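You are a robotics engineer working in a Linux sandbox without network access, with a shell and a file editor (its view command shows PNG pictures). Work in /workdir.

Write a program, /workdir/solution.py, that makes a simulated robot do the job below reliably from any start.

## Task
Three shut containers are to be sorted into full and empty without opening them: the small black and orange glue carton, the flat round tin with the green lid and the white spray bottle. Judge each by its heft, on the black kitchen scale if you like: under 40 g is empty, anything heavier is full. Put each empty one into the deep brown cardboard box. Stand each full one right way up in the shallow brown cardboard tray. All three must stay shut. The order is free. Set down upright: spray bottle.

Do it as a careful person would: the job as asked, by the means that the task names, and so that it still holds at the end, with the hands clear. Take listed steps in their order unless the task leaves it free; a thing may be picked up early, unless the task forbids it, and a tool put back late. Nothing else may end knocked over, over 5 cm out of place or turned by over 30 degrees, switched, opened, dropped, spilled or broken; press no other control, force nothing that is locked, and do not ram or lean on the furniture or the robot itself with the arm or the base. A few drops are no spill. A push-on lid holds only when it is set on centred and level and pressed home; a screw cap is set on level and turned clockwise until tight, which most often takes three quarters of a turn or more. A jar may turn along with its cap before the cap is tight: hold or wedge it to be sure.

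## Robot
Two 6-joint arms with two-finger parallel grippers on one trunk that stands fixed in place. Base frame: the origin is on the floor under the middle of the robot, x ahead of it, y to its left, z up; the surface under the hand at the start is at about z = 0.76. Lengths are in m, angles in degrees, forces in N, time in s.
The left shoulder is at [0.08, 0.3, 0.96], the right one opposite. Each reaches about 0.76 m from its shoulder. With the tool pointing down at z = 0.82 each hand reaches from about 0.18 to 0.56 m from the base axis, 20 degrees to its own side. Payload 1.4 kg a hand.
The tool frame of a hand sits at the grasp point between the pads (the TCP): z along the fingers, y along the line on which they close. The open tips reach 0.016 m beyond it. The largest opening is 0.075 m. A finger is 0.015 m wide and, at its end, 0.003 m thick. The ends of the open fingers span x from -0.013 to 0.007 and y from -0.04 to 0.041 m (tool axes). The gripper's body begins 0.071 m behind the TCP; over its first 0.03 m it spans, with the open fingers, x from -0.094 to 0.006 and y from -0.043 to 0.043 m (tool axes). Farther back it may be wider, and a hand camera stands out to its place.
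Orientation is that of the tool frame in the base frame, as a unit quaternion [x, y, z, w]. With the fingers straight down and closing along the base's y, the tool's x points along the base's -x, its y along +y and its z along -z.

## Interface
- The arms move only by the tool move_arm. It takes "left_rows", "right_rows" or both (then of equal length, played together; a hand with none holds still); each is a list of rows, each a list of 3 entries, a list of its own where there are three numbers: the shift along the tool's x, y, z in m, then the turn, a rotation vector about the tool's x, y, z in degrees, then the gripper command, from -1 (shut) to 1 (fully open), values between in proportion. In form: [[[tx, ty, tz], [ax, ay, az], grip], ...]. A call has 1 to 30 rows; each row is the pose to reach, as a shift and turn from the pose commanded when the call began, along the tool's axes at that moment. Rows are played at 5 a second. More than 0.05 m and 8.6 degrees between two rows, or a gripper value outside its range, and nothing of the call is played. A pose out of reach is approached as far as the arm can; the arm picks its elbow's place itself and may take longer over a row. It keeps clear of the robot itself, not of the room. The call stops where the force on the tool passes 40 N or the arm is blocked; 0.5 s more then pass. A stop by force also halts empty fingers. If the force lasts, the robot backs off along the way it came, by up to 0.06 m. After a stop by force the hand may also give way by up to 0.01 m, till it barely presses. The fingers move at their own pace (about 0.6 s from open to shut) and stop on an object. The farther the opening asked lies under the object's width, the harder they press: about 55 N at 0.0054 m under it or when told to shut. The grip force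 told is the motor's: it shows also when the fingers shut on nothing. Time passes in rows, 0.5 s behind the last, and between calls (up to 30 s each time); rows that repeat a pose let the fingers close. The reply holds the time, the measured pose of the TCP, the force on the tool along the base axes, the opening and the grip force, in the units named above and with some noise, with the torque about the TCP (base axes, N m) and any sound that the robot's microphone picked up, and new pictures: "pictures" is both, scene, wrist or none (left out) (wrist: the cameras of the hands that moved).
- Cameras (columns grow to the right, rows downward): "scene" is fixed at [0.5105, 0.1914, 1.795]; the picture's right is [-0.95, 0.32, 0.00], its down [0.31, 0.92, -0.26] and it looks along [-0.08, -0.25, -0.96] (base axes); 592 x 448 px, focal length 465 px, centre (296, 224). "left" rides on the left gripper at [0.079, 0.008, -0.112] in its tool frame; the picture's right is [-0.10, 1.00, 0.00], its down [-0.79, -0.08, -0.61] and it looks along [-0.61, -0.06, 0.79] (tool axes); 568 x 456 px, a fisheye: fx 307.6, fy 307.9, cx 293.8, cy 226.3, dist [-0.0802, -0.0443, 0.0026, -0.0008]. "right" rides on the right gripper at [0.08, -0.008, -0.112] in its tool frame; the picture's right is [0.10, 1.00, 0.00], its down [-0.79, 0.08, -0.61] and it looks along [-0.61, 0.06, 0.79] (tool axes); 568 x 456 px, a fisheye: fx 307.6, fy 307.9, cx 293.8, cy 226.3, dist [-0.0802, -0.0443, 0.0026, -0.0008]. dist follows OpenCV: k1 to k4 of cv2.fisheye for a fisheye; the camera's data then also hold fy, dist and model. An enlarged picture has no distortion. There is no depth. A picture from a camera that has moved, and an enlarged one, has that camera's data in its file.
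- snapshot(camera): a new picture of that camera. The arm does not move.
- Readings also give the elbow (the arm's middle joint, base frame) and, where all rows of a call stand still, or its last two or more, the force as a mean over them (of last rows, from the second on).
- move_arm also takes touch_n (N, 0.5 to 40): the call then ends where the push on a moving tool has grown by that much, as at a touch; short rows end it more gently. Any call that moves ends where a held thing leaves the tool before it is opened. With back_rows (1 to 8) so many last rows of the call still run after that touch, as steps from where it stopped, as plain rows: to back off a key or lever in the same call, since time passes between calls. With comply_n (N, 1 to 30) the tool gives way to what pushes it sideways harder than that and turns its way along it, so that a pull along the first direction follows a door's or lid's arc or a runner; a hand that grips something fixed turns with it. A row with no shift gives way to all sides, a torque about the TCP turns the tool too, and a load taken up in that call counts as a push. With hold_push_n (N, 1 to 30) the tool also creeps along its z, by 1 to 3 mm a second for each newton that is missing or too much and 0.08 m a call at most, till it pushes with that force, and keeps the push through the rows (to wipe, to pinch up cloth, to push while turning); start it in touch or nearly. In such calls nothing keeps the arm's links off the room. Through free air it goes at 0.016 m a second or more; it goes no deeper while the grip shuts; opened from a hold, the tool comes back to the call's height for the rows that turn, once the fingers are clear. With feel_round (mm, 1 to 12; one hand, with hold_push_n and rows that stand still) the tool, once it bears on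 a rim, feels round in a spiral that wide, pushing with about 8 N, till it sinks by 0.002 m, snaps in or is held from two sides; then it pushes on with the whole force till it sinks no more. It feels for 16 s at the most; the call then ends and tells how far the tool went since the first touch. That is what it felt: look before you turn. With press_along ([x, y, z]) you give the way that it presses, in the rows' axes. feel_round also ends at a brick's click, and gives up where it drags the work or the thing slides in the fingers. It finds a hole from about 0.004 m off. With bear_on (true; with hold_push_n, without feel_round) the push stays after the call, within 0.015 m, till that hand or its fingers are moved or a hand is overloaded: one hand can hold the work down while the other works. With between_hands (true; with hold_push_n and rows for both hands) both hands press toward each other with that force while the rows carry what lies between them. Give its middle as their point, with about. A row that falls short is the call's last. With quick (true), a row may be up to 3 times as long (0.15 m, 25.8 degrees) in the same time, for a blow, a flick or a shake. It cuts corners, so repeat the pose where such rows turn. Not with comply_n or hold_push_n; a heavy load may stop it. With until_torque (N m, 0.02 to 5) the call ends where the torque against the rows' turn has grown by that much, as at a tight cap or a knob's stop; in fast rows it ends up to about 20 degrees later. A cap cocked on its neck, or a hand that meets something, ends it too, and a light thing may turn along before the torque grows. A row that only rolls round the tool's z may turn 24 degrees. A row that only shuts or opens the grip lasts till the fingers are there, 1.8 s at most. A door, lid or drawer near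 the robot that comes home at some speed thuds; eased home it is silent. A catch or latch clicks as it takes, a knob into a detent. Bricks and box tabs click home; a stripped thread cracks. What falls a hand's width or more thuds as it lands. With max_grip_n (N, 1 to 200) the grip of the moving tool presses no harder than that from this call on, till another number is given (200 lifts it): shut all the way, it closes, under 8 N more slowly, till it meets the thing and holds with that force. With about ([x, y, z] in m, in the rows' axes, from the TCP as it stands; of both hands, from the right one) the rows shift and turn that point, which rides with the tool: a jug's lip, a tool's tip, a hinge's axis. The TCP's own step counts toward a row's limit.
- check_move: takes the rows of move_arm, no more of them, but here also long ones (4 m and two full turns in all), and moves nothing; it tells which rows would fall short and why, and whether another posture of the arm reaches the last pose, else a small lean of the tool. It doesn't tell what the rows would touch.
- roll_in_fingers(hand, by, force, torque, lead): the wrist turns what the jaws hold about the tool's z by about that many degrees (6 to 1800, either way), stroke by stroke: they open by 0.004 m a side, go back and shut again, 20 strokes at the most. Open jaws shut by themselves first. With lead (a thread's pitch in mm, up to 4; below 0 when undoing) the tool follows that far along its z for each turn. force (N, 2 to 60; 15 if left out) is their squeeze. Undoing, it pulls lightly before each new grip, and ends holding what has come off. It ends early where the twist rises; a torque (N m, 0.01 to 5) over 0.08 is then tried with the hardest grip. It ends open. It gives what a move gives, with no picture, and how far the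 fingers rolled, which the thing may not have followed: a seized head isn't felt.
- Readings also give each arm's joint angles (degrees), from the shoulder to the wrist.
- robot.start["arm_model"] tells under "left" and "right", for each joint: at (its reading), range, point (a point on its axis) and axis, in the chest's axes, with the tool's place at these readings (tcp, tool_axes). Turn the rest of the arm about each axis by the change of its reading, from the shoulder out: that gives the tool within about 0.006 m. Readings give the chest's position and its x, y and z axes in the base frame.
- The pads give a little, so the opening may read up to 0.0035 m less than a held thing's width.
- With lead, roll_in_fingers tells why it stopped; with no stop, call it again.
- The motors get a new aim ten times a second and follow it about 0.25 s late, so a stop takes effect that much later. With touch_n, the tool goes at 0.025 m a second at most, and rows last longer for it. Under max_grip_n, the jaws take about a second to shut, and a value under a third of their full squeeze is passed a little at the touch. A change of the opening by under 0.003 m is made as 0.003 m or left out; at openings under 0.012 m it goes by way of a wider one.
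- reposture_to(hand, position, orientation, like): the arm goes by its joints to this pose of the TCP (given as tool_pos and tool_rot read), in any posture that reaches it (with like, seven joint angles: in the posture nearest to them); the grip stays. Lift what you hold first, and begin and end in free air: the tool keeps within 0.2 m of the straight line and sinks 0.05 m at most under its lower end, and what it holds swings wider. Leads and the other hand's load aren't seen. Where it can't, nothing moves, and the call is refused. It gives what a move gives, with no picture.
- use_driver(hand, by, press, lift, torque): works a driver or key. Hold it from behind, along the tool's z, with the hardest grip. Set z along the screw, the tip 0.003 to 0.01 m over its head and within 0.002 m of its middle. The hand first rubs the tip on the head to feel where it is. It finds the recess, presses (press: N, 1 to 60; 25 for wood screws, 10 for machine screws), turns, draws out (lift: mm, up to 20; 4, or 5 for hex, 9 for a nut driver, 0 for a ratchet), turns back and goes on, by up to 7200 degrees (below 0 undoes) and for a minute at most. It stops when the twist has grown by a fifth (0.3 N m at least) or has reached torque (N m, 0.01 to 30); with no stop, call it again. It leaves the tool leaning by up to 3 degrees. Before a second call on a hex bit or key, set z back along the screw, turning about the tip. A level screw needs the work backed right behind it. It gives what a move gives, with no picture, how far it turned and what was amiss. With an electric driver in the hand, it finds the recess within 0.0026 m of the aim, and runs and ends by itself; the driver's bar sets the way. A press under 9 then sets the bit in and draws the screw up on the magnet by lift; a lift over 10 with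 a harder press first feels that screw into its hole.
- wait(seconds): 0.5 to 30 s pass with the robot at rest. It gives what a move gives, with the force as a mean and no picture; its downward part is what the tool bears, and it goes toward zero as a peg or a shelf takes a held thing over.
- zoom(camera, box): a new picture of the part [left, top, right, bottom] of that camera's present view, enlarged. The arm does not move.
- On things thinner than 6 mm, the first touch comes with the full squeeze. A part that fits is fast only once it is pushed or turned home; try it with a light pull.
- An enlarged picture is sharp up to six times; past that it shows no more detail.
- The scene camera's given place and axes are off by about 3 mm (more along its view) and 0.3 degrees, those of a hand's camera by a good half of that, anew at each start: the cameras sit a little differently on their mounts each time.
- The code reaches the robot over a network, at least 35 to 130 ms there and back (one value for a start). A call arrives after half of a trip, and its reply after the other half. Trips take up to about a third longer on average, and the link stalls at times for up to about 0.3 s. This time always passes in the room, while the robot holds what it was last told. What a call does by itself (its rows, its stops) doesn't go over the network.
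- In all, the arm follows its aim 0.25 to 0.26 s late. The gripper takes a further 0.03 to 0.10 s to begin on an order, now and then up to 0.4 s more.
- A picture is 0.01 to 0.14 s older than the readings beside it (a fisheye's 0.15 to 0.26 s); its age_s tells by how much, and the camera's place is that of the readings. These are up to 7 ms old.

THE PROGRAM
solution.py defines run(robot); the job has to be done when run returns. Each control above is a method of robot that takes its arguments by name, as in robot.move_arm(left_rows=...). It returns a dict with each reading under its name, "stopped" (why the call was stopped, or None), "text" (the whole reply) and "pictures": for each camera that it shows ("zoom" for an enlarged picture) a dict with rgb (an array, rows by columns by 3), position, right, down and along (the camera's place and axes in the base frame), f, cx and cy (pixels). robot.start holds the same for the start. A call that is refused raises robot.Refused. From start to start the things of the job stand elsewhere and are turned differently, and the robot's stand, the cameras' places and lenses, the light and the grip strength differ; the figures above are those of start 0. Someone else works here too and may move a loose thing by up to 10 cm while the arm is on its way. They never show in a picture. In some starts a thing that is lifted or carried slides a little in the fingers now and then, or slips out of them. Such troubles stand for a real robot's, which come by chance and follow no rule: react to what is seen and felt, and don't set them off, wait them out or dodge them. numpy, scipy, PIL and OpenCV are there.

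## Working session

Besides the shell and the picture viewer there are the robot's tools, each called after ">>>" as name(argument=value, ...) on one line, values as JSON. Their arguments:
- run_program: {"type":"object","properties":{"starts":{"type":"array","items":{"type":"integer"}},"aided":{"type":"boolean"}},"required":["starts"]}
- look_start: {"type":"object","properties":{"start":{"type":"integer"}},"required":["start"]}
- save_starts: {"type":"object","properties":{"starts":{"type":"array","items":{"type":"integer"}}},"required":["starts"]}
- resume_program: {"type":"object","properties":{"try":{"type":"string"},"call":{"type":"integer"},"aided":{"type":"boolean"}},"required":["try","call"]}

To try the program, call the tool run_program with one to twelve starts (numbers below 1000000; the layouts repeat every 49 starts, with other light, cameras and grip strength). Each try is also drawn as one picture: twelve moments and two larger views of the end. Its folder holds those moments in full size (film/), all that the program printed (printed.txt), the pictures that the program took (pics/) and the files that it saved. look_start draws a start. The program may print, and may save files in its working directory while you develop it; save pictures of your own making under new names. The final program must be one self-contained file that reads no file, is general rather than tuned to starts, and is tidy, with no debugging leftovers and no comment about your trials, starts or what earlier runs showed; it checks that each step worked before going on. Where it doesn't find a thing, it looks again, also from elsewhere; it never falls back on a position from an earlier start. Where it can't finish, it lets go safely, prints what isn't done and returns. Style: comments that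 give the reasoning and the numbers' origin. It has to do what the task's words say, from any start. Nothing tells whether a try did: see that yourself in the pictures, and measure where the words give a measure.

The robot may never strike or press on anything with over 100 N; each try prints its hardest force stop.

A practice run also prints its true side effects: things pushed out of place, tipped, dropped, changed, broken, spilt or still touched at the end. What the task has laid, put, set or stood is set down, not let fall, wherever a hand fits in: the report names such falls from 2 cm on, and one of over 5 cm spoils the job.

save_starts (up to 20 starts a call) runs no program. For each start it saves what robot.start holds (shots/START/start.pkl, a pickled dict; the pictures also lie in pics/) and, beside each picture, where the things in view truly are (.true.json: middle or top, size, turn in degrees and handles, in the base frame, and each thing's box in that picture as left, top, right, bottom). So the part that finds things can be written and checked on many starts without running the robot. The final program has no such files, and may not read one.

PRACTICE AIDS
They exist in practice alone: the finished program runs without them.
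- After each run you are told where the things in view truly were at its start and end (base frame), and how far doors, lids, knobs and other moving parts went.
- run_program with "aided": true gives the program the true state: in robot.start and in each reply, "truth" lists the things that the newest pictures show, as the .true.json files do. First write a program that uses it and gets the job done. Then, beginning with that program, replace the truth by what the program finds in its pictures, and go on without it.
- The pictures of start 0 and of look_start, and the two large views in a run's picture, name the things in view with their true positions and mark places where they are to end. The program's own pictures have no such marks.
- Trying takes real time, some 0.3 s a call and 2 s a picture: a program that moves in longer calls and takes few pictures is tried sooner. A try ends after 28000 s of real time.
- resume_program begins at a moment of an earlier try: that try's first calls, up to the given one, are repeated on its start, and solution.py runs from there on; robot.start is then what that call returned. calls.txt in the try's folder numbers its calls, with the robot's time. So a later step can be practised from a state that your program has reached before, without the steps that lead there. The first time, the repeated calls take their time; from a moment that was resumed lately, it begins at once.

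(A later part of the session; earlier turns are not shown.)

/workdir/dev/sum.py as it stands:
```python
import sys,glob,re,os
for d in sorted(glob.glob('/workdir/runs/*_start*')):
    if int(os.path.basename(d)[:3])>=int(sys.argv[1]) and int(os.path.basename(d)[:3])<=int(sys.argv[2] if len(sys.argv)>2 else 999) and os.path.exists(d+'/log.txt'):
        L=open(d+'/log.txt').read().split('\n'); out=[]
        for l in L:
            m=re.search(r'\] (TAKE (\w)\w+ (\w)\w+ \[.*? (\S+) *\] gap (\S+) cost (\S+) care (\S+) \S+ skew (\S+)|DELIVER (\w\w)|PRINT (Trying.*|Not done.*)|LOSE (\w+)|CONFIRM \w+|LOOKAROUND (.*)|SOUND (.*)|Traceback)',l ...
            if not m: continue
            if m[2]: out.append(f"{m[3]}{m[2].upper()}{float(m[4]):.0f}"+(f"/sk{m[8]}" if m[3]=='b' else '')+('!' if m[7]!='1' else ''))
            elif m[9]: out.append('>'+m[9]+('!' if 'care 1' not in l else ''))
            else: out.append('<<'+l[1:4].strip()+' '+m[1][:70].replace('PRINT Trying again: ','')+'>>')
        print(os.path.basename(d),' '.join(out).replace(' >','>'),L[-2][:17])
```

>>> run_program(starts=[144,145,146,147,148,149,150,151,152,153,154,155])

```text
start 144: the program ran to its end; ended at 490 s after 276 calls; force stops 0; side effects: none; picture: runs/040_start144/film.png
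truly, at the start (base frame, m): glue box middle [0.451, 0.035, 0.773], turned 2.0 degrees; packing box middle [0.43, -0.276, 0.802], turned -163.0 degrees; needle tin middle [0.55, -0.05, 0.768], turned 90.0 degrees; carton lid top [0.515, 0.364, 0.764], turned -80.0 degrees; spray bottle middle [0.62, 0.093, 0.895], turned -68.0 degrees; box lid middle [0.515, 0.364, 0.772], turned -80.0 degrees; kitchen scale middle [0.48, -0.47, 0.769], turned -90.0 degrees; kitchen scale tare button middle [0.394, -0.525, 0.779], slid to -0.0 (shut 0.0, open 0.002); mixing cup middle [0.65, 0.3, 0.781], turned 90.0 degrees; glue box flap middle [0.401, 0.033, 0.777], turned to 90.0 degrees (shut 90.0, open 0.0); spray bottle trigger middle [0.606, 0.127, 0.985], turned to -0.0 degrees (shut 0.0, open 20.0); slotted base middle [0.67, -0.31, 0.763], turned 94.0 degrees; tin lid middle [0.55, -0.05, 0.774], turned 90.0 degrees; glue cap middle [0.72, 0.356, 0.771], turned -144.0 degrees; napkin holder middle [0.715, 0.175, 0.797], turned 88.0 degrees; engraved panel middle [0.708, -0.473, 0.761], turned 96.0 degrees
truly, at the end (base frame, m): glue box middle [0.429, -0.278, 0.777], turned 18.0 degrees; packing box middle [0.43, -0.276, 0.802], turned -163.0 degrees; needle tin middle [0.523, 0.316, 0.771], turned 146.0 degrees; carton lid top [0.516, 0.364, 0.764], turned -80.0 degrees; spray bottle middle [0.503, 0.411, 0.899], turned -34.0 degrees
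truly, parts that move: kitchen scale tare button slides from 0 (shut) to 2 (open) mm: -0 at the start, -0 to -0 on the way, -0 at the end; glue box flap turns from 90 (shut) to 0 (open) degrees: 90 at the start, 90 to 90 on the way, 90 at the end; spray bottle trigger turns from 0 (shut) to 20 (open) degrees: -0 at the start, -0 to -0 on the way, -0 at the end
calls 276 time 489.5 cpu 94

start 145: the program ran to its end; ended at 561 s after 348 calls; force stops 0; side effects: none; picture: runs/040_start145/film.png
truly, at the start (base frame, m): glue box middle [0.391, 0.017, 0.773], turned -133.0 degrees; packing box middle [0.462, -0.207, 0.802], turned -161.0 degrees; carton lid top [0.49, 0.345, 0.764], turned -84.0 degrees; spray bottle middle [0.613, 0.076, 0.895], turned -106.0 degrees; kitchen scale middle [0.48, -0.47, 0.769], turned -90.0 degrees; kitchen scale tare button middle [0.394, -0.525, 0.779], slid to -0.0 (shut 0.0, open 0.002); slotted base middle [0.67, -0.31, 0.763], turned 94.0 degrees; tin lid middle [0.55, -0.05, 0.774], turned 90.0 degrees; glue box flap middle [0.425, 0.054, 0.777], turned to 90.0 degrees (shut 90.0, open 0.0); spray bottle trigger middle [0.623, 0.112, 0.985], turned to -0.0 degrees (shut 0.0, open 20.0); engraved panel middle [0.708, -0.473, 0.761], turned 96.0 degrees; box lid middle [0.49, 0.345, 0.772], turned -84.0 degrees; napkin holder middle [0.715, -0.075, 0.797], turned 93.0 degrees; plain panel middle [0.698, -0.597, 0.761], turned 85.0 degrees
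truly, at the end (base frame, m): glue box middle [0.463, -0.205, 0.777], turned -161.0 degrees; packing box middle [0.462, -0.207, 0.802], turned -161.0 degrees; needle tin middle [0.494, 0.298, 0.771], turned 134.0 degrees; carton lid top [0.491, 0.345, 0.764], turned -84.0 degrees; spray bottle middle [0.478, 0.393, 0.899], turned -38.0 degrees; spray bottle trigger middle [0.449, 0.416, 0.989], turned to -0.0 degrees (shut 0.0, open 20.0)
truly, parts that move: kitchen scale tare button slides from 0 (shut) to 2 (open) mm: -0 at the start, -0 to -0 on the way, -0 at the end; glue box flap turns from 90 (shut) to 0 (open) degrees: 90 at the start, 90 to 90 on the way, 90 at the end; spray bottle trigger turns from 0 (shut) to 20 (open) degrees: -0 at the start, -0 to -0 on the way, -0 at the end
calls 348 time 559.5 cpu 123

start 146: the program ran to its end; ended at 405 s after 237 calls; force stops 0; side effects: none; picture: runs/040_start146/film.png
truly, at the start (base frame, m): glue box middle [0.382, -0.072, 0.773], turned -56.0 degrees; packing box middle [0.459, -0.303, 0.802], turned -18.0 degrees; needle tin middle [0.5, -0.1, 0.768], turned 90.0 degrees; carton lid top [0.409, 0.28, 0.764], turned -176.0 degrees; spray bottle middle [0.562, 0.043, 0.895], turned -128.0 degrees; box lid middle [0.409, 0.28, 0.772], turned -176.0 degrees; mixing cup middle [0.6, 0.25, 0.781], turned 90.0 degrees; tin lid middle [0.5, -0.1, 0.774], turned 90.0 degrees; kitchen scale middle [0.43, -0.52, 0.769], turned -90.0 degrees; slotted base middle [0.62, -0.36, 0.763], turned 94.0 degrees; glue box flap middle [0.353, -0.03, 0.777], turned to 90.0 degrees (shut 90.0, open 0.0); glue cap middle [0.67, 0.306, 0.771], turned -144.0 degrees; kitchen scale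 tare button middle [0.344, -0.575, 0.779], slid to -0.0 (shut 0.0, open 0.002); spray bottle trigger middle [0.584, 0.072, 0.985], turned to -0.0 degrees (shut 0.0, open 20.0); glue tube middle [0.707, 0.325, 0.766], turned -144.0 degrees; napkin holder middle [0.665, 0.125, 0.797], turned 88.0 degrees
truly, at the end (base frame, m): glue box middle [0.453, -0.304, 0.777], turned -18.0 degrees; packing box middle [0.459, -0.303, 0.802], turned -18.0 degrees; needle tin middle [0.369, 0.278, 0.771], turned 135.0 degrees; carton lid top [0.409, 0.281, 0.764], turned -176.0 degrees; spray bottle middle [0.467, 0.292, 0.899], turned -130.0 degrees
truly, parts that move: glue box flap turns from 90 (shut) to 0 (open) degrees: 90 at the start, 90 to 90 on the way, 90 at the end; kitchen scale tare button slides from 0 (shut) to 2 (open) mm: -0 at the start, -0 to -0 on the way, -0 at the end; spray bottle trigger turns from 0 (shut) to 20 (open) degrees: -0 at the start, -0 to -0 on the way, -0 at the end
calls 237 time 404.0 cpu 82

start 147: the program ran to its end; ended at 268 s after 157 calls; force stops 0; side effects: none; picture: runs/040_start147/film.png
truly, at the start (base frame, m): glue box middle [0.405, -0.13, 0.773], turned 92.0 degrees; packing box middle [0.53, -0.27, 0.802], turned 90.0 degrees; needle tin middle [0.6, -0.1, 0.768], turned 90.0 degrees; carton lid top [0.587, 0.18, 0.764], turned -89.0 degrees; spray bottle middle [0.623, 0.0, 0.895], turned 180.0 degrees; glue box flap middle [0.407, -0.18, 0.777], turned to 90.0 degrees (shut 90.0, open 0.0); box lid middle [0.587, 0.18, 0.772], turned -89.0 degrees; kitchen scale middle [0.53, -0.52, 0.769], turned -90.0 degrees; kitchen scale tare button middle [0.444, -0.575, 0.779],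 slid to -0.0 (shut 0.0, open 0.002); tin lid middle [0.6, -0.1, 0.774], turned 90.0 degrees; mixing cup middle [0.7, 0.25, 0.781], turned 90.0 degrees; slotted base middle [0.72, -0.36, 0.763], turned 94.0 degrees; glue cap middle [0.77, 0.306, 0.771], turned -144.0 degrees; spray bottle trigger middle [0.659, 0.0, 0.985], turned to -0.0 degrees (shut 0.0, open 20.0); napkin holder middle [0.765, -0.125, 0.797], turned 93.0 degrees; napkin holder middle [0.765, 0.125, 0.797], turned 88.0 degrees
truly, at the end (base frame, m): glue box middle [0.59, -0.537, 0.791], turned 72.0 degrees; packing box middle [0.53, -0.27, 0.802], turned 90.0 degrees; needle tin middle [0.6, -0.1, 0.768], turned 90.0 degrees; carton lid top [0.584, 0.18, 0.764], turned -88.0 degrees; spray bottle middle [0.574, 0.231, 0.899], turned 135.0 degrees
truly, parts that move: glue box flap turns from 90 (shut) to 0 (open) degrees: 90 at the start, 90 to 90 on the way, 90 at the end; kitchen scale tare button slides from 0 (shut) to 2 (open) mm: -0 at the start, -0 to -0 on the way, -0 at the end; spray bottle trigger turns from 0 (shut) to 20 (open) degrees: -0 at the start, -0 to -0 on the way, -0 at the end
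calls 157 time 267.6 cpu 60

start 148: the program ran to its end; ended at 878 s after 409 calls; force stops 0; side effects: none; picture: runs/040_start148/film.png
truly, at the start (base frame, m): glue box middle [0.428, 0.083, 0.773], turned -32.0 degrees; packing box middle [0.427, -0.226, 0.802], turned 27.0 degrees; needle tin middle [0.55, -0.05, 0.768], turned 90.0 degrees; carton lid top [0.465, 0.319, 0.764], turned 137.0 degrees; spray bottle middle [0.614, 0.062, 0.895], turned -87.0 degrees; box lid middle [0.465, 0.319, 0.772], turned 137.0 degrees; glue box flap middle [0.385, 0.109, 0.777], turned to 90.0 degrees (shut 90.0, open 0.0); kitchen scale middle [0.48, -0.47, 0.769], turned -90.0 degrees; kitchen scale tare button middle [0.394, -0.525, 0.779], slid to -0.0 (shut 0.0, open 0.002); mixing cup middle [0.65, 0.3, 0.781], turned 90.0 degrees; slotted base middle [0.67, -0.31, 0.763], turned 94.0 degrees; spray bottle trigger middle [0.612, 0.099, 0.985], turned to -0.0 degrees (shut 0.0, open 20.0); tin lid middle [0.55, -0.05, 0.774], turned 90.0 degrees; glue cap middle [0.72, 0.356, 0.771], turned -144.0 degrees; napkin holder middle [0.715, 0.175, 0.797], turned 88.0 degrees; engraved panel middle [0.708, -0.473, 0.761], turned 96.0 degrees
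truly, at the end (base frame, m): glue box middle [0.433, -0.225, 0.777], turned -152.0 degrees; packing box middle [0.427, -0.226, 0.802], turned 27.0 degrees; spray bottle middle [0.508, 0.285, 0.899], turned -13.0 degrees
truly, parts that move: glue box flap turns from 90 (shut) to 0 (open) degrees: 90 at the start, 90 to 90 on the way, 90 at the end; kitchen scale tare button slides from 0 (shut) to 2 (open) mm: -0 at the start, -0 to -0 on the way, -0 at the end; spray bottle trigger turns from 0 (shut) to 20 (open) degrees: -0 at the start, -0 to -0 on the way, -0 at the end
calls 409 time 877.2 cpu 212

start 149: the program ran to its end; ended at 452 s after 250 calls; force stops 0; side effects: none; picture: runs/040_start149/film.png
truly, at the start (base frame, m): glue box middle [0.41, 0.055, 0.773], turned -84.0 degrees; packing box middle [0.54, -0.284, 0.802], turned -141.0 degrees; needle tin middle [0.6, -0.1, 0.768], turned 90.0 degrees; carton lid top [0.549, 0.191, 0.764], turned 99.0 degrees; spray bottle middle [0.623, 0.0, 0.895], turned 180.0 degrees; glue box flap middle [0.404, 0.105, 0.777], turned to 90.0 degrees (shut 90.0, open 0.0); box lid middle [0.549, 0.191, 0.772], turned 99.0 degrees; kitchen scale middle [0.53, -0.52, 0.769], turned -90.0 degrees; kitchen scale tare button middle [0.444, -0.575, 0.779], slid to -0.0 (shut 0.0, open 0.002); tin lid middle [0.6, -0.1, 0.774], turned 90.0 degrees; mixing cup middle [0.7, 0.25, 0.781], turned 90.0 degrees; slotted base middle [0.72, -0.36, 0.763], turned 94.0 degrees; glue cap middle [0.77, 0.306, 0.771], turned -144.0 degrees; spray bottle trigger middle [0.659, 0.0, 0.985], turned to -0.0 degrees (shut 0.0, open 20.0); napkin holder middle [0.765, -0.125, 0.797], turned 93.0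 degrees; napkin holder middle [0.765, 0.125, 0.797], turned 88.0 degrees
truly, at the end (base frame, m): glue box middle [0.522, -0.299, 0.777], turned -141.0 degrees; packing box middle [0.54, -0.284, 0.802], turned -141.0 degrees; needle tin middle [0.551, 0.128, 0.771], turned 172.0 degrees; carton lid top [0.549, 0.191, 0.764], turned 99.0 degrees; spray bottle middle [0.543, 0.236, 0.899], turned 143.0 degrees
truly, parts that move: glue box flap turns from 90 (shut) to 0 (open) degrees: 90 at the start, 90 to 90 on the way, 90 at the end; kitchen scale tare button slides from 0 (shut) to 2 (open) mm: -0 at the start, -0 to -0 on the way, -0 at the end; spray bottle trigger turns from 0 (shut) to 20 (open) degrees: -0 at the start, -0 to -0 on the way, -0 at the end
calls 250 time 452.0 cpu 83

start 150: the program ran to its end; ended at 401 s after 230 calls; force stops 0; side effects: none; picture: runs/040_start150/film.png
truly, at the start (base frame, m): glue box middle [0.434, -0.01, 0.773], turned -3.0 degrees; packing box middle [0.437, -0.289, 0.802], turned 93.0 degrees; needle tin middle [0.55, -0.1, 0.768], turned 90.0 degrees; carton lid top [0.406, 0.199, 0.764], turned 57.0 degrees; spray bottle middle [0.638, 0.005, 0.895], turned 92.0 degrees; box lid middle [0.406, 0.199, 0.772], turned 57.0 degrees; kitchen scale middle [0.48, -0.52, 0.769], turned -90.0 degrees; tin lid middle [0.55, -0.1, 0.774], turned 90.0 degrees; mixing cup middle [0.65, 0.25, 0.781], turned 90.0 degrees; kitchen scale tare button middle [0.394, -0.575, 0.779], slid to -0.0 (shut 0.0, open 0.002); slotted base middle [0.67, -0.36, 0.763], turned 94.0 degrees; glue box flap middle [0.384, -0.008, 0.777], turned to 90.0 degrees (shut 90.0, open 0.0); glue cap middle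 [0.72, 0.306, 0.771], turned -144.0 degrees; napkin holder middle [0.715, -0.125, 0.797], turned 93.0 degrees; napkin holder middle [0.715, 0.125, 0.797], turned 88.0 degrees; spray bottle trigger middle [0.639, -0.032, 0.985], turned to -0.0 degrees (shut 0.0, open 20.0)
truly, at the end (base frame, m): glue box middle [0.438, -0.284, 0.777], turned -87.0 degrees; packing box middle [0.437, -0.289, 0.802], turned 93.0 degrees; carton lid top [0.406, 0.199, 0.764], turned 57.0 degrees; spray bottle middle [0.441, 0.238, 0.899], turned -168.0 degrees
truly, parts that move: kitchen scale tare button slides from 0 (shut) to 2 (open) mm: -0 at the start, -0 to -0 on the way, -0 at the end; glue box flap turns from 90 (shut) to 0 (open) degrees: 90 at the start, 90 to 90 on the way, 90 at the end; spray bottle trigger turns from 0 (shut) to 20 (open) degrees: -0 at the start, -0 to -0 on the way, -0 at the end
calls 230 time 400.7 cpu 76

start 151: the program ran to its end; ended at 466 s after 252 calls; force stops 0; side effects: none; picture: runs/040_start151/film.png
truly, at the start (base frame, m): glue box middle [0.409, -0.004, 0.773], turned 97.0 degrees; packing box middle [0.581, -0.171, 0.802], turned 6.0 degrees; needle tin middle [0.6, -0.05, 0.768], turned 90.0 degrees; carton lid top [0.505, 0.235, 0.764], turned 104.0 degrees; spray bottle middle [0.682, 0.09, 0.895], turned 78.0 degrees; box lid middle [0.505, 0.235, 0.772], turned 104.0 degrees; kitchen scale middle [0.53, -0.47, 0.769], turned -90.0 degrees; kitchen scale tare button middle [0.444, -0.525, 0.779], slid to -0.0 (shut 0.0, open 0.002); glue box flap middle [0.416, -0.054, 0.777], turned to 90.0 degrees (shut 90.0, open 0.0); mixing cup middle [0.7, 0.3, 0.781], turned 90.0 degrees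; tin lid middle [0.6, -0.05, 0.774], turned 90.0 degrees; slotted base middle [0.72, -0.31, 0.763], turned 94.0 degrees; spray bottle trigger middle [0.675, 0.054, 0.985], turned to -0.0 degrees (shut 0.0, open 20.0); glue cap middle [0.77, 0.356, 0.771], turned -144.0 degrees; napkin holder middle [0.765, 0.175, 0.797], turned 88.0 degrees; engraved panel middle [0.758, -0.473, 0.761], turned 96.0 degrees
truly, at the end (base frame, m): glue box middle [0.559, -0.175, 0.777], turned -174.0 degrees; packing box middle [0.581, -0.171, 0.802], turned 6.0 degrees; carton lid top [0.505, 0.235, 0.764], turned 104.0 degrees; spray bottle middle [0.494, 0.283, 0.899], turned 148.0 degrees
truly, parts that move: kitchen scale tare button slides from 0 (shut) to 2 (open) mm: -0 at the start, -0 to -0 on the way, -0 at the end; glue box flap turns from 90 (shut) to 0 (open) degrees: 90 at the start, 90 to 90 on the way, 90 at the end; spray bottle trigger turns from 0 (shut) to 20 (open) degrees: -0 at the start, -0 to -0 on the way, -0 at the end
calls 252 time 465.2 cpu 87

start 152: the program ran to its end; ended at 445 s after 244 calls; force stops 0; side effects: none; picture: runs/040_start152/film.png
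truly, at the start (base frame, m): glue box middle [0.4, 0.014, 0.773], turned -69.0 degrees; packing box middle [0.475, -0.241, 0.802], turned -4.0 degrees; needle tin middle [0.6, -0.05, 0.768], turned 90.0 degrees; carton lid top [0.506, 0.301, 0.764], turned 49.0 degrees; spray bottle middle [0.674, 0.049, 0.895], turned -162.0 degrees; box lid middle [0.506, 0.301, 0.772], turned 49.0 degrees; kitchen scale middle [0.53, -0.47, 0.769], turned -90.0 degrees; kitchen scale tare button middle [0.444, -0.525, 0.779], slid to -0.0 (shut 0.0, open 0.002); glue box flap middle [0.381, 0.061, 0.777], turned to 90.0 degrees (shut 90.0, open 0.0); mixing cup middle [0.7, 0.3, 0.781], turned 90.0 degrees; tin lid middle [0.6, -0.05, 0.774], turned 90.0 degrees; slotted base middle [0.72, -0.31, 0.763], turned 94.0 degrees; glue cap middle [0.77, 0.356, 0.771], turned -144.0 degrees; napkin holder middle [0.765, 0.175, 0.797], turned 88.0 degrees; spray bottle trigger middle [0.709, 0.06, 0.985], turned to -0.0 degrees (shut 0.0, open 20.0); engraved panel middle [0.758, -0.473, 0.761], turned 96.0 degrees
truly, at the end (base frame, m): glue box middle [0.452, -0.242, 0.777], turned 176.0 degrees; packing box middle [0.475, -0.241, 0.802], turned -4.0 degrees; carton lid top [0.506, 0.301, 0.764], turned 49.0 degrees; spray bottle middle [0.545, 0.333, 0.899], turned -162.0 degrees
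truly, parts that move: kitchen scale tare button slides from 0 (shut) to 2 (open) mm: -0 at the start, -0 to -0 on the way, -0 at the end; glue box flap turns from 90 (shut) to 0 (open) degrees: 90 at the start, 90 to 90 on the way, 90 at the end; spray bottle trigger turns from 0 (shut) to 20 (open) degrees: -0 at the start, -0 to -0 on the way, -0 at the end
calls 244 time 445.1 cpu 87

start 153: the program ran to its end; ended at 450 s after 237 calls; force stops 0; side effects: none; picture: runs/040_start153/film.png
truly, at the start (base frame, m): glue box middle [0.364, -0.051, 0.773], turned -29.0 degrees; packing box middle [0.459, -0.215, 0.802], turned -22.0 degrees; needle tin middle [0.5, -0.05, 0.768], turned 90.0 degrees; carton lid top [0.384, 0.254, 0.764], turned -98.0 degrees; spray bottle middle [0.576, 0.067, 0.895], turned -13.0 degrees; box lid middle [0.384, 0.254, 0.772], turned -98.0 degrees; kitchen scale middle [0.43, -0.47, 0.769], turned -90.0 degrees; mixing cup middle [0.6, 0.3, 0.781], turned 90.0 degrees; slotted base middle [0.62, -0.31, 0.763], turned 94.0 degrees; kitchen scale tare button middle [0.344, -0.525, 0.779], slid to -0.0 (shut 0.0, open 0.002); spray bottle trigger middle [0.54, 0.075, 0.985], turned to -0.0 degrees (shut 0.0, open 20.0); tin lid middle [0.5, -0.05, 0.774], turned 90.0 degrees; glue cap middle [0.67, 0.356, 0.771], turned -144.0 degrees; glue box flap middle [0.32, -0.027, 0.777], turned to 90.0 degrees (shut 90.0, open 0.0); napkin holder middle [0.665, 0.175, 0.797], turned 88.0 degrees; glue tube middle [0.707, 0.375, 0.766], turned -144.0 degrees
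truly, at the end (base frame, m): glue box middle [0.452, -0.212, 0.777], turned -21.0 degrees; packing box middle [0.459, -0.215, 0.802], turned -22.0 degrees; carton lid top [0.381, 0.258, 0.764], turned -99.0 degrees; spray bottle middle [0.386, 0.299, 0.899], turned 35.0 degrees; spray bottle trigger middle [0.356, 0.278, 0.989], turned to -0.0 degrees (shut 0.0, open 20.0)
truly, parts that move: kitchen scale tare button slides from 0 (shut) to 2 (open) mm: -0 at the start, -0 to -0 on the way, -0 at the end; spray bottle trigger turns from 0 (shut) to 20 (open) degrees: -0 at the start, -0 to -0 on the way, -0 at the end; glue box flap turns from 90 (shut) to 0 (open) degrees: 90 at the start, 90 to 90 on the way, 90 at the end
calls 237 time 449.1 cpu 87

start 154: the program ran to its end; ended at 540 s after 271 calls; force stops 0; side effects: none; picture: runs/040_start154/film.png
truly, at the start (base frame, m): glue box middle [0.379, 0.043, 0.773], turned -94.0 degrees; packing box middle [0.418, -0.172, 0.802], turned -22.0 degrees; needle tin middle [0.55, 0.0, 0.768], turned 90.0 degrees; carton lid top [0.52, 0.353, 0.764], turned 96.0 degrees; spray bottle middle [0.595, 0.094, 0.895], turned -5.0 degrees; kitchen scale middle [0.48, -0.42, 0.769], turned -90.0 degrees; kitchen scale tare button middle [0.394, -0.475, 0.779], slid to -0.0 (shut 0.0, open 0.002); slotted base middle [0.67, -0.26, 0.763], turned 94.0 degrees; glue box flap middle [0.382, 0.093, 0.777], turned to 90.0 degrees (shut 90.0, open 0.0); spray bottle trigger middle [0.558, 0.098, 0.985], turned to -0.0 degrees (shut 0.0, open 20.0); tin lid middle [0.55, 0.0, 0.774], turned 90.0 degrees; engraved panel middle [0.708, -0.423, 0.761], turned 96.0 degrees; box lid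 middle [0.52, 0.353, 0.772], turned 96.0 degrees; plain panel middle [0.698, -0.547, 0.761], turned 85.0 degrees; napkin holder middle [0.715, -0.025, 0.797], turned 93.0 degrees
truly, at the end (base frame, m): glue box middle [0.503, -0.135, 0.777], turned 160.0 degrees; packing box middle [0.495, -0.131, 0.802], turned -21.0 degrees; carton lid top [0.521, 0.353, 0.764], turned 96.0 degrees; spray bottle middle [0.509, 0.392, 0.899], turned 50.0 degrees
truly, parts that move: kitchen scale tare button slides from 0 (shut) to 2 (open) mm: -0 at the start, -0 to -0 on the way, -0 at the end; glue box flap turns from 90 (shut) to 0 (open) degrees: 90 at the start, 90 to 90 on the way, 90 at the end; spray bottle trigger turns from 0 (shut) to 20 (open) degrees: -0 at the start, -0 to -0 on the way, -0 at the end
calls 271 time 539.2 cpu 103

start 155: the program ran to its end; ended at 407 s after 218 calls; force stops 0; side effects: none; picture: runs/040_start155/film.png
truly, at the start (base frame, m): glue box middle [0.37, 0.009, 0.773], turned 21.0 degrees; packing box middle [0.37, -0.187, 0.802], turned 101.0 degrees; needle tin middle [0.5, -0.05, 0.768], turned 90.0 degrees; carton lid top [0.401, 0.263, 0.764], turned 97.0 degrees; spray bottle middle [0.538, 0.112, 0.895], turned -91.0 degrees; box lid middle [0.401, 0.263, 0.772], turned 97.0 degrees; kitchen scale middle [0.43, -0.47, 0.769], turned -90.0 degrees; mixing cup middle [0.6, 0.3, 0.781], turned 90.0 degrees; spray bottle trigger middle [0.539, 0.149, 0.985], turned to -0.0 degrees (shut 0.0, open 20.0); slotted base middle [0.62, -0.31, 0.763], turned 94.0 degrees; kitchen scale tare button middle [0.344, -0.525, 0.779], slid to -0.0 (shut 0.0, open 0.002); tin lid middle [0.5,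 -0.05, 0.774], turned 90.0 degrees; glue cap middle [0.67, 0.356, 0.771], turned -144.0 degrees; napkin holder middle [0.665, 0.175, 0.797], turned 88.0 degrees; glue box flap middle [0.323, -0.009, 0.777], turned to 90.0 degrees (shut 90.0, open 0.0); glue tube middle [0.707, 0.375, 0.766], turned -144.0 degrees
truly, at the end (base frame, m): glue box middle [0.368, -0.179, 0.777], turned -79.0 degrees; packing box middle [0.37, -0.187, 0.802], turned 101.0 degrees; needle tin middle [0.402, 0.188, 0.771], turned 142.0 degrees; carton lid top [0.398, 0.265, 0.764], turned 96.0 degrees; spray bottle middle [0.393, 0.321, 0.899], turned -112.0 degrees
truly, parts that move: spray bottle trigger turns from 0 (shut) to 20 (open) degrees: -0 at the start, -0 to -0 on the way, -0 at the end; kitchen scale tare button slides from 0 (shut) to 2 (open) mm: -0 at the start, -0 to -0 on the way, -0 at the end; glue box flap turns from 90 (shut) to 0 (open) degrees: 90 at the start, 90 to 90 on the way, 90 at the end
calls 218 time 407.0 cpu 80
```

```bash
cd /workdir; python3 dev/sum.py 40 | sed -E 's/<<[0-9]+ LOSE (carton|tin)>> ?//g'; grep -h "PRINT" runs/040_*/log.txt | grep -v "weighs" | sed 's/.*PRINT//' | sort | uniq -c
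```

```text
040_start144 cR20>sc cR10>bo tR25>sc tR25>ta tL25>tr bL60/sk20>tr <<194 the bottle has slipped out.>> <<194 LOSE bottle>> bL60/sk0>tr [276 489.5 c 94] 
040_start145 cR10>sc cR10>bo>bo>bo>bo <<94 the things keep moving.>>>bo>bo>bo>bo tR45>sc tR25>ta tL25>tr bR75/sk-180>ta bL60/sk20>tr [348 559.5 c123] 
040_start146 cR0>sc>sc cR0>bo tR25>sc tR45>tr bR88/sk-180>tr <<236 LOSE bottle>> [237 404.0 c 82] 
040_start147 cR-10>sc cR-10 <<78 the hand can't get round the carton.>> <<84 CONFIRM carton>> bL75/sk-180>tr <<157 PRINT Not done: the carton, the tin.>> [157 267.6 c 60] 
040_start148 cR30>sc cR0 <<74 the carton isn't where it seemed to be.>> <<77 LOOKAROUND ['carton']>> <<91 CONFIRM carton>> <<93 the carton isn't where it seemed to be.>> <<96 LOOKAROUND ['carton']>> <<110 CONFIRM carton>> <<112 the carton isn't where it seemed to be.>> <<115 LOOKAROUND ['carton']>> <<129 CONFIRM carton>> <<131 the carton isn't where it seemed to be.>> <<134 LOOKAROUND ['carton']>> <<148 CONFIRM carton>> <<150 the carton isn't where it seemed to be.>> <<153 LOOKAROUND ['carton']>> <<167 CONFIRM carton>> <<169 the carton isn't where it seemed to be.>> <<172 LOOKAROUND ['carton']>> <<176 CONFIRM carton>> cR0>bo tR25>sc tR25>ta tL25>tr <<275 the tin has slipped out.>> <<281 CONFIRM tin>> tL25>tr <<297 the tin has slipped out.>> <<304 CONFIRM tin>> tL38>tr bL60/sk20>tr [409 877.2 c212] 
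040_start149 cR20>sc cR20>bo bL75/sk-180>tr <<121 the bottle has slipped out.>> <<121 LOSE bottle>> bL60/sk-180>tr tR45>sc tR45>tr [250 452.0 c 83] 
040_start150 cR10>sc cR10>bo tR25>sc tR25>tr>tr bL75/sk-170>tr [230 400.7 c 76] 
040_start151 cR0>sc cR20>bo tL45>ta tR25>sc tR45>tr bL88/sk-152>tr [252 465.2 c 87] 
040_start152 cR20>sc cR20>bo tR38>sc tR25>ta tL25>tr bL75/sk-180>tr [244 445.1 c 87] 
040_start153 cR-10 <<41 the carton isn't where it seemed to be.>> <<48 CONFIRM carton>> cR20>sc cR0>bo tR18>sc tR31>tr bL60/sk0>tr [237 449.1 c 87] 
040_start154 <<34 LOSE box>> <<37 LOOKAROUND ['scale', 'carton']>> <<41 CONFIRM carton>> cR0>sc cR10>bo tR31>sc tR25>ta <<140 the tin has slipped out.>> <<148 LOOKAROUND ['tin']>> <<152 CONFIRM tin>> tR10>ta tL31>tr bL60/sk0>tr [271 539.2 c103] 
040_start155 cR0>sc cR0>bo tR25>sc tR38>tr bR75/sk-180>tr [218 407.0 c 80] 
     11  All three are sorted.
      1  Not done: the carton, the tin.
      2  Trying again: the bottle has slipped out.
      7  Trying again: the carton isn't where it seemed to be.
      1  Trying again: the hand can't get round the carton.
      1  Trying again: the things keep moving.
      3  Trying again: the tin has slipped out.
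```

```bash
cd /workdir; ls; wc -l src/*.py; ls runs | tail -15; cat runs/040_start147/log.txt | cut -c1-220 | tail -80
```

```text
__pycache__
dev
pics
runs
shots
solution.py
src
src_ctx5_backup
src_ctx6_backup
src_ctx7_backup
src_ctx9_backup
start0
    57 src/00_head.py
   244 src/10_shapes.py
   271 src/20_vision.py
    55 src/25_display.py
   315 src/30_arm.py
   429 src/40_plan.py
   177 src/45_lookout.py
   339 src/50_job.py
  1887 total
039_start128
039_start133
039_start134
040_start144
040_start145
040_start146
040_start147
040_start148
040_start149
040_start150
040_start151
040_start152
040_start153
040_start154
040_start155
[ 78 171.2 c 50]    go right [ 535.  -532.8  805.    92.1  -10. ] miss [ 4.7 -2.  14.2  0.  -1.3] load 0.0 heft -4.1 gap 74.9
[ 78 171.2 c 50] PRINT Trying again: the hand can't get round the carton.
[ 79 174.7 c 50]    go right [ 535.  -532.8  865.    92.1  -10. ] miss [ 0.8  0.9  2.9  0.1 -0.1] load 0.0 heft -0.4 gap 75.0
[ 82 181.3 c 50] LOSE carton
[ 84 181.3 c 52]    sightings scene carton [(1.88, [594.0, -536.0]), (1.4, [603.0, -510.0])]
[ 84 181.3 c 52] LOSE carton
[ 84 181.3 c 52] survey box:0.88/1.00 tray:0.95/1.00 scale:0.80/0.99 bottle:0.86/1.00 tin:1.00/0.85 carton:0.88/1.00
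[ 84 181.3 c 52]       carton[ 594.  -536.3  778. ]@73
[ 84 181.3 c 52] CONFIRM carton[ 594.  -536.3  778. ]@73
[ 86 187.0 c 54] look right carton dpose [-0.2 -0.3  2.5  0.1  0.7] dthing [ 1.5 -2.1] box:0.90/0.40 scale:0.82/0.62 carton:0.78/1.00 carton[ 595.5 -538.4  778. ]@74
[ 88 193.3 c 54] TAKE left bottle [ 616.5   -3.7 1004.9   -0.1   75. ] gap 0.075 cost 0.3 care 1 bottle skew -180
[ 91 201.4 c 55] look left bottle dpose [ 6.   1.5  6.2 -0.  -0. ] dthing [19.3 -2.4] bottle:0.80/0.59 bottle[637.3  -6.  760. ]@-180
[ 92 204.2 c 55]    go left [ 563.4   -6.5 1024.3    0.4   75. ] miss [-0.7  1.  -2.8 -0.  -0.3] load 0.0 heft 0.2 gap 75.0
[ 93 206.4 c 55]    go left [ 599.6   -6.3 1014.6    0.4   75. ] miss [-0.6  0.2  0.3 -0.1 -0.2] load 0.0 heft 0.3 gap 75.0
[ 94 206.4 c 56] look left bottle dpose [-0.3 -0.3 -2.1  0.  -0.2] dthing [0.4 1. ] bottle:0.84/0.55 bottle[637.6  -5.  760. ]@-179
[ 95 208.8 c 56]    go left [ 600.    -5.4 1014.6    0.5   75. ] miss [ 1.  -0.   1.5  0.   0.4] load 0.0 heft -0.5 gap 75.0
[ 96 211.4 c 56]    go left [ 636.2   -5.1 1004.9    0.5   75. ] miss [-0.6  0.3  0.6  0.2  0.1] load 0.0 heft -0.1 gap 75.0
[ 97 213.1 c 56]    shut gap 23.9 [ 636.    -4.2 1004.5    0.3   74.8]
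[ 98 215.1 c 56]    go left [ 636.    -4.2 1016.5    0.3   74.8] miss [ -1.2   0.8 -10.6   0.1  -1. ] load 0.0 heft 0.2 gap 23.9
[ 99 215.9 c 56]       creep [643.9  -3.    1.3] miss [-0.9  1.3 -6.6] [0.3 0.1 0.8] load 1.0 heft 1.7 gap 23.9
[100 216.7 c 56]       creep [643.5  -4.4   1.1] miss [-1.3 -0.1 -6.8] [0.3 0.4 0.4] load 2.0 heft 2.4 gap 23.9
[101 217.5 c 56]       creep [643.6  -4.4   0.9] miss [-1.2 -0.1 -7. ] [0.3 0.3 0.4] load 3.0 heft 3.4 gap 23.9
[102 218.2 c 56]       creep [643.8  -4.3   0.8] miss [-1.  -0.  -7.1] [0.3 0.3 0.3] load 4.0 heft 4.4 gap 23.9
[103 219.0 c 56]       creep [644.   -3.3   0.6] miss [-0.9  1.  -7.3] [0.3 0.3 0.6] load 5.0 heft 5.6 gap 23.9
[104 219.8 c 56]       creep [643.1  -3.7   0.8] miss [-1.8  0.5 -7. ] [0.3 0.2 0.7] load 6.0 heft 6.7 gap 23.9
[105 220.5 c 56]       creep [644.4  -3.6   2.8] miss [-0.5  0.6 -5.1] [0.3 0.2 0.2] load 7.0 heft 7.3 gap 23.9
[106 221.3 c 56]       creep [645.8  -4.5   7.7] miss [ 0.9 -0.4 -0.4] [ 0.2 -0.1 -0.3] load 8.0 heft 7.8 gap 23.9
[106 221.3 c 56] PRINT The bottle weighs about 795 g.
[106 221.3 c 56] DELIVER tray [ 574.7  228.1 1008.5  -43.9   74.8] height 52 care 1 bottle
[107 222.1 c 56]       creep [646.   -5.2  14.4] miss [ 0.2 -0.6 -3.4] [ 0.2  0.2 -0.3] load 7.8 heft 7.7 gap 23.9
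[108 222.9 c 56]       creep [646.2  -3.4  26.9] miss [ 0.4  1.1 -0.8] [ 0.1 -0.4  0.6] load 7.8 heft 8.2 gap 23.9
[109 223.7 c 56]       creep [645.8  -5.5  33.9] miss [-0.  -0.9 -3.9] [ 0.3  0.3 -0.3] load 7.8 heft 7.8 gap 23.9
[110 224.5 c 56]       creep [643.5   6.4  50.8] miss [0.7 0.3 3.7] [-0.3  0.1 -0.4] load 7.8 heft 7.6 gap 23.9
[111 225.3 c 56]       creep [640.5  18.4  44.2] miss [ 0.6  1.3 -2.7] [ 0.4 -0.3  0.3] load 7.8 heft 7.9 gap 23.9
[112 226.2 c 56]       creep [636.6  27.9  48.2] miss [-0.2  0.3  1.1] [-0.2  0.1 -0.1] load 7.8 heft 7.8 gap 23.9
[113 226.9 c 56]       creep [634.3  39.   46.6] miss [ 0.5  0.6 -0.4] [ 0.1 -0.2  0.3] load 7.8 heft 8.0 gap 23.9
[114 227.7 c 56]       creep [630.5  49.2  47.1] miss [-0.3  0.   0.1] [-0.1  0.1  0. ] load 7.8 heft 7.9 gap 23.9
[115 228.5 c 56]       creep [627.6  59.6  46.6] miss [-0.2 -0.3 -0.4] [ 0.  0. -0.] load 7.8 heft 7.9 gap 23.9
[116 229.3 c 56]       creep [623.8  71.   47.7] miss [-1.   0.3  0.7] [-0.2  0.1  0.2] load 7.8 heft 8.0 gap 23.9
[117 230.1 c 56]       creep [621.5  81.9  47. ] miss [-0.1  0.5  0. ] [-0.  -0.1  0.2] load 7.8 heft 8.1 gap 23.9
[118 230.9 c 56]       creep [618.9  92.5  46.7] miss [ 0.3  0.3 -0.3] [ 0.1 -0.1  0.1] load 7.8 heft 8.1 gap 23.9
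[119 231.7 c 56]       creep [615.3 101.8  44.3] miss [-0.2 -1.1  0.3] [-0.   0.2 -0.5] load 7.8 heft 7.7 gap 23.9
[120 232.5 c 56]       creep [611.4 113.9  43.2] miss [-1.1  0.2 -0.8] [-0.1 -0.   0.6] load 7.8 heft 8.3 gap 23.9
[121 233.2 c 56]       creep [610.  125.3  44.6] miss [0.7 0.8 0.6] [ 0.   0.1 -0.4] load 7.8 heft 7.8 gap 23.9
[122 234.0 c 56]       creep [604.4 135.3  42.5] miss [-1.8  0.1 -1.4] [-0.2  0.2  0.4] load 7.8 heft 8.3 gap 23.9
[123 234.8 c 56]       creep [603.2 145.8  43.5] miss [ 0.  -0.3 -0.5] [-0.   0.2 -0.2] load 7.8 heft 8.0 gap 23.9
[124 235.6 c 56]       creep [600.2 156.5  43.5] miss [ 0.2 -0.4 -0.5] [ 0.1 -0.1  0.1] load 7.8 heft 8.2 gap 23.9
[125 236.4 c 56]       creep [596.8 168.4  43.8] miss [ 0.   0.7 -0.2] [ 0.1 -0.1  0.2] load 7.8 heft 8.2 gap 23.9
[126 237.2 c 56]       creep [594.9 178.4  44.4] miss [ 1.2 -0.1  0.3] [ 0.1  0.1 -0.6] load 7.8 heft 7.7 gap 23.9
[127 237.9 c 56]       creep [590.3 189.7  42.6] miss [-0.3  0.3 -1.4] [ 0.1 -0.1  0.3] load 7.8 heft 8.1 gap 23.9
[128 238.7 c 56]       creep [587.4 200.2  44.8] miss [ 0.  -0.1  0.8] [-0.  -0.2  0.3] load 7.8 heft 8.2 gap 23.9
[129 239.5 c 56]       creep [583.8 211.2  45. ] miss [-0.4  0.1  1. ] [-0.2  0.1  0.1] load 7.8 heft 8.2 gap 23.9
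[130 240.3 c 56]       creep [580.8 221.3  42.8] miss [-0.3 -0.6 -1.2] [0.1 0.1 0. ] load 7.8 heft 8.2 gap 23.9
[131 240.3 c 56] survey box:0.88/1.00 tray:0.98/0.79 scale:0.82/0.98 bottle:0.24/0.55 tin:1.00/1.00 carton:0.68/1.00
[131 240.3 c 56]       bottle[580.8 221.3 802.8]@136
[131 240.3 c 56]       carton[ 595.5 -538.4  778. ]@74
[131 240.3 c 56] SETDOWN [ 574.7  228.1 1008.5  -43.9   74.8] at [ 574.4  227.5 1047.4  -44.1   74.7]
[132 241.2 c 56]       creep [581.2 221.1  44.5] miss [ 0.1 -0.8  1.7] [-0.1 -0.2  0.1] load 7.8 heft 8.1 gap 23.9
[132 241.2 c 56]    go left [ 574.7  228.1 1047.4  -43.9   74.8] miss [ 0.1 -0.8  1.7 -0.2  0.1] load 7.8 heft 8.1 gap 23.9
[133 242.0 c 56]       creep [581.6 221.   35.6] miss [ 0.5 -0.5  1.3] [-0.1  0.3 -0.8] load 7.8 heft 7.6 gap 23.9
[134 242.8 c 56]       creep [580.9 222.   20.6] miss [-0.3 -0.  -3.4] [ 0.2  0.3 -0.1] load 7.8 heft 7.9 gap 23.9
[134 242.8 c 56]    go left [ 574.7  228.1 1028.5  -43.9   74.8] miss [-0.2  0.  -3.4 -0.1 -0.2] load 7.8 heft 7.9 gap 23.9
[135 243.6 c 56]       creep [581.8 220.9  18. ] miss [ 0.8 -1.   2.4] [-0.1  0.  -0.7] load 7.8 heft 7.2 gap 23.9
[136 244.3 c 56]       creep [582.5 221.7  11.7] miss [ 1.4 -0.3  1.1] [ 0.1 -0.1 -0.5] load 7.8 heft 7.4 gap 23.9
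[137 245.1 c 56]       creep [580.9 221.3   8.4] miss [-0.1 -0.7  2.8] [-0.2 -0.1 -0.1] load 7.8 heft 7.6 gap 23.9
[138 245.9 c 56]       creep [580.6 221.2   1.3] miss [-0.5 -0.8  0.8] [-0.2  0.2 -0.3] load 7.8 heft 7.6 gap 23.9
[139 246.6 c 56]       creep [581.6 221.2  -0. ] miss [ 0.5 -0.8  4.4] [-0.4  0.  -0.5] load 7.8 heft 7.3 gap 23.9
[140 247.4 c 56]       creep [582.1 221.   -0.1] miss [ 1.1 -1.   9.2] [-0.7 -0.3 -0.5] load 7.8 heft 7.2 gap 23.9
[141 248.2 c 56]       creep [582.7 221.3   0.1] miss [ 1.8 -0.7 14.4] [-1.  -0.7 -0.3] load 7.8 heft 7.1 gap 23.9
[142 248.9 c 56]       creep [583.2 220.2  -0.1] miss [ 2.4 -1.6 19.2] [-1.3 -1.1 -0. ] load 7.8 heft 7.1 gap 23.9
[143 249.7 c 56]       creep [583.4 219.7  -0.7] miss [ 2.8 -2.  23.6] [-1.5 -1.4 -0.2] load 7.8 heft 6.5 gap 23.9
[144 250.5 c 56]       creep [583.5 218.   -0.9] miss [ 2.9 -3.7 28.4] [-1.9 -1.3 -1. ] load 7.8 heft 5.8 gap 23.9
[144 250.5 c 56] LOWERED -4.9
[150 257.8 c 56]    go left [ 525.2  275.  1026.9  -44.7   77.6] miss [-0.3 -0.1 -1.6  0.  -0.2] load 0.0 heft 0.3 gap 58.9
[151 257.8 c 59] look left bottle dpose [-3.6  3.4  1.  -0.4 -0.3] dthing [-8.8  8.6] box:0.77/0.86 scale:0.79/0.47 bottle:0.88/0.55 tin:0.87/1.00 bottle[574.3 226.4 764. ]@135
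[157 267.6 c 59]    sightings scene bottle [(1.84, [569.0, 227.0])]
[157 267.6 c 59] survey box:0.90/1.00 tray:0.80/1.00 scale:0.80/0.98 bottle:0.80/1.00 tin:1.00/1.00 carton:0.68/1.00
[157 267.6 c 59]       bottle[568.6 227.2 764. ]@135
[157 267.6 c 59] PRINT Not done: the carton, the tin.
[157 267.6 c 60] END
```

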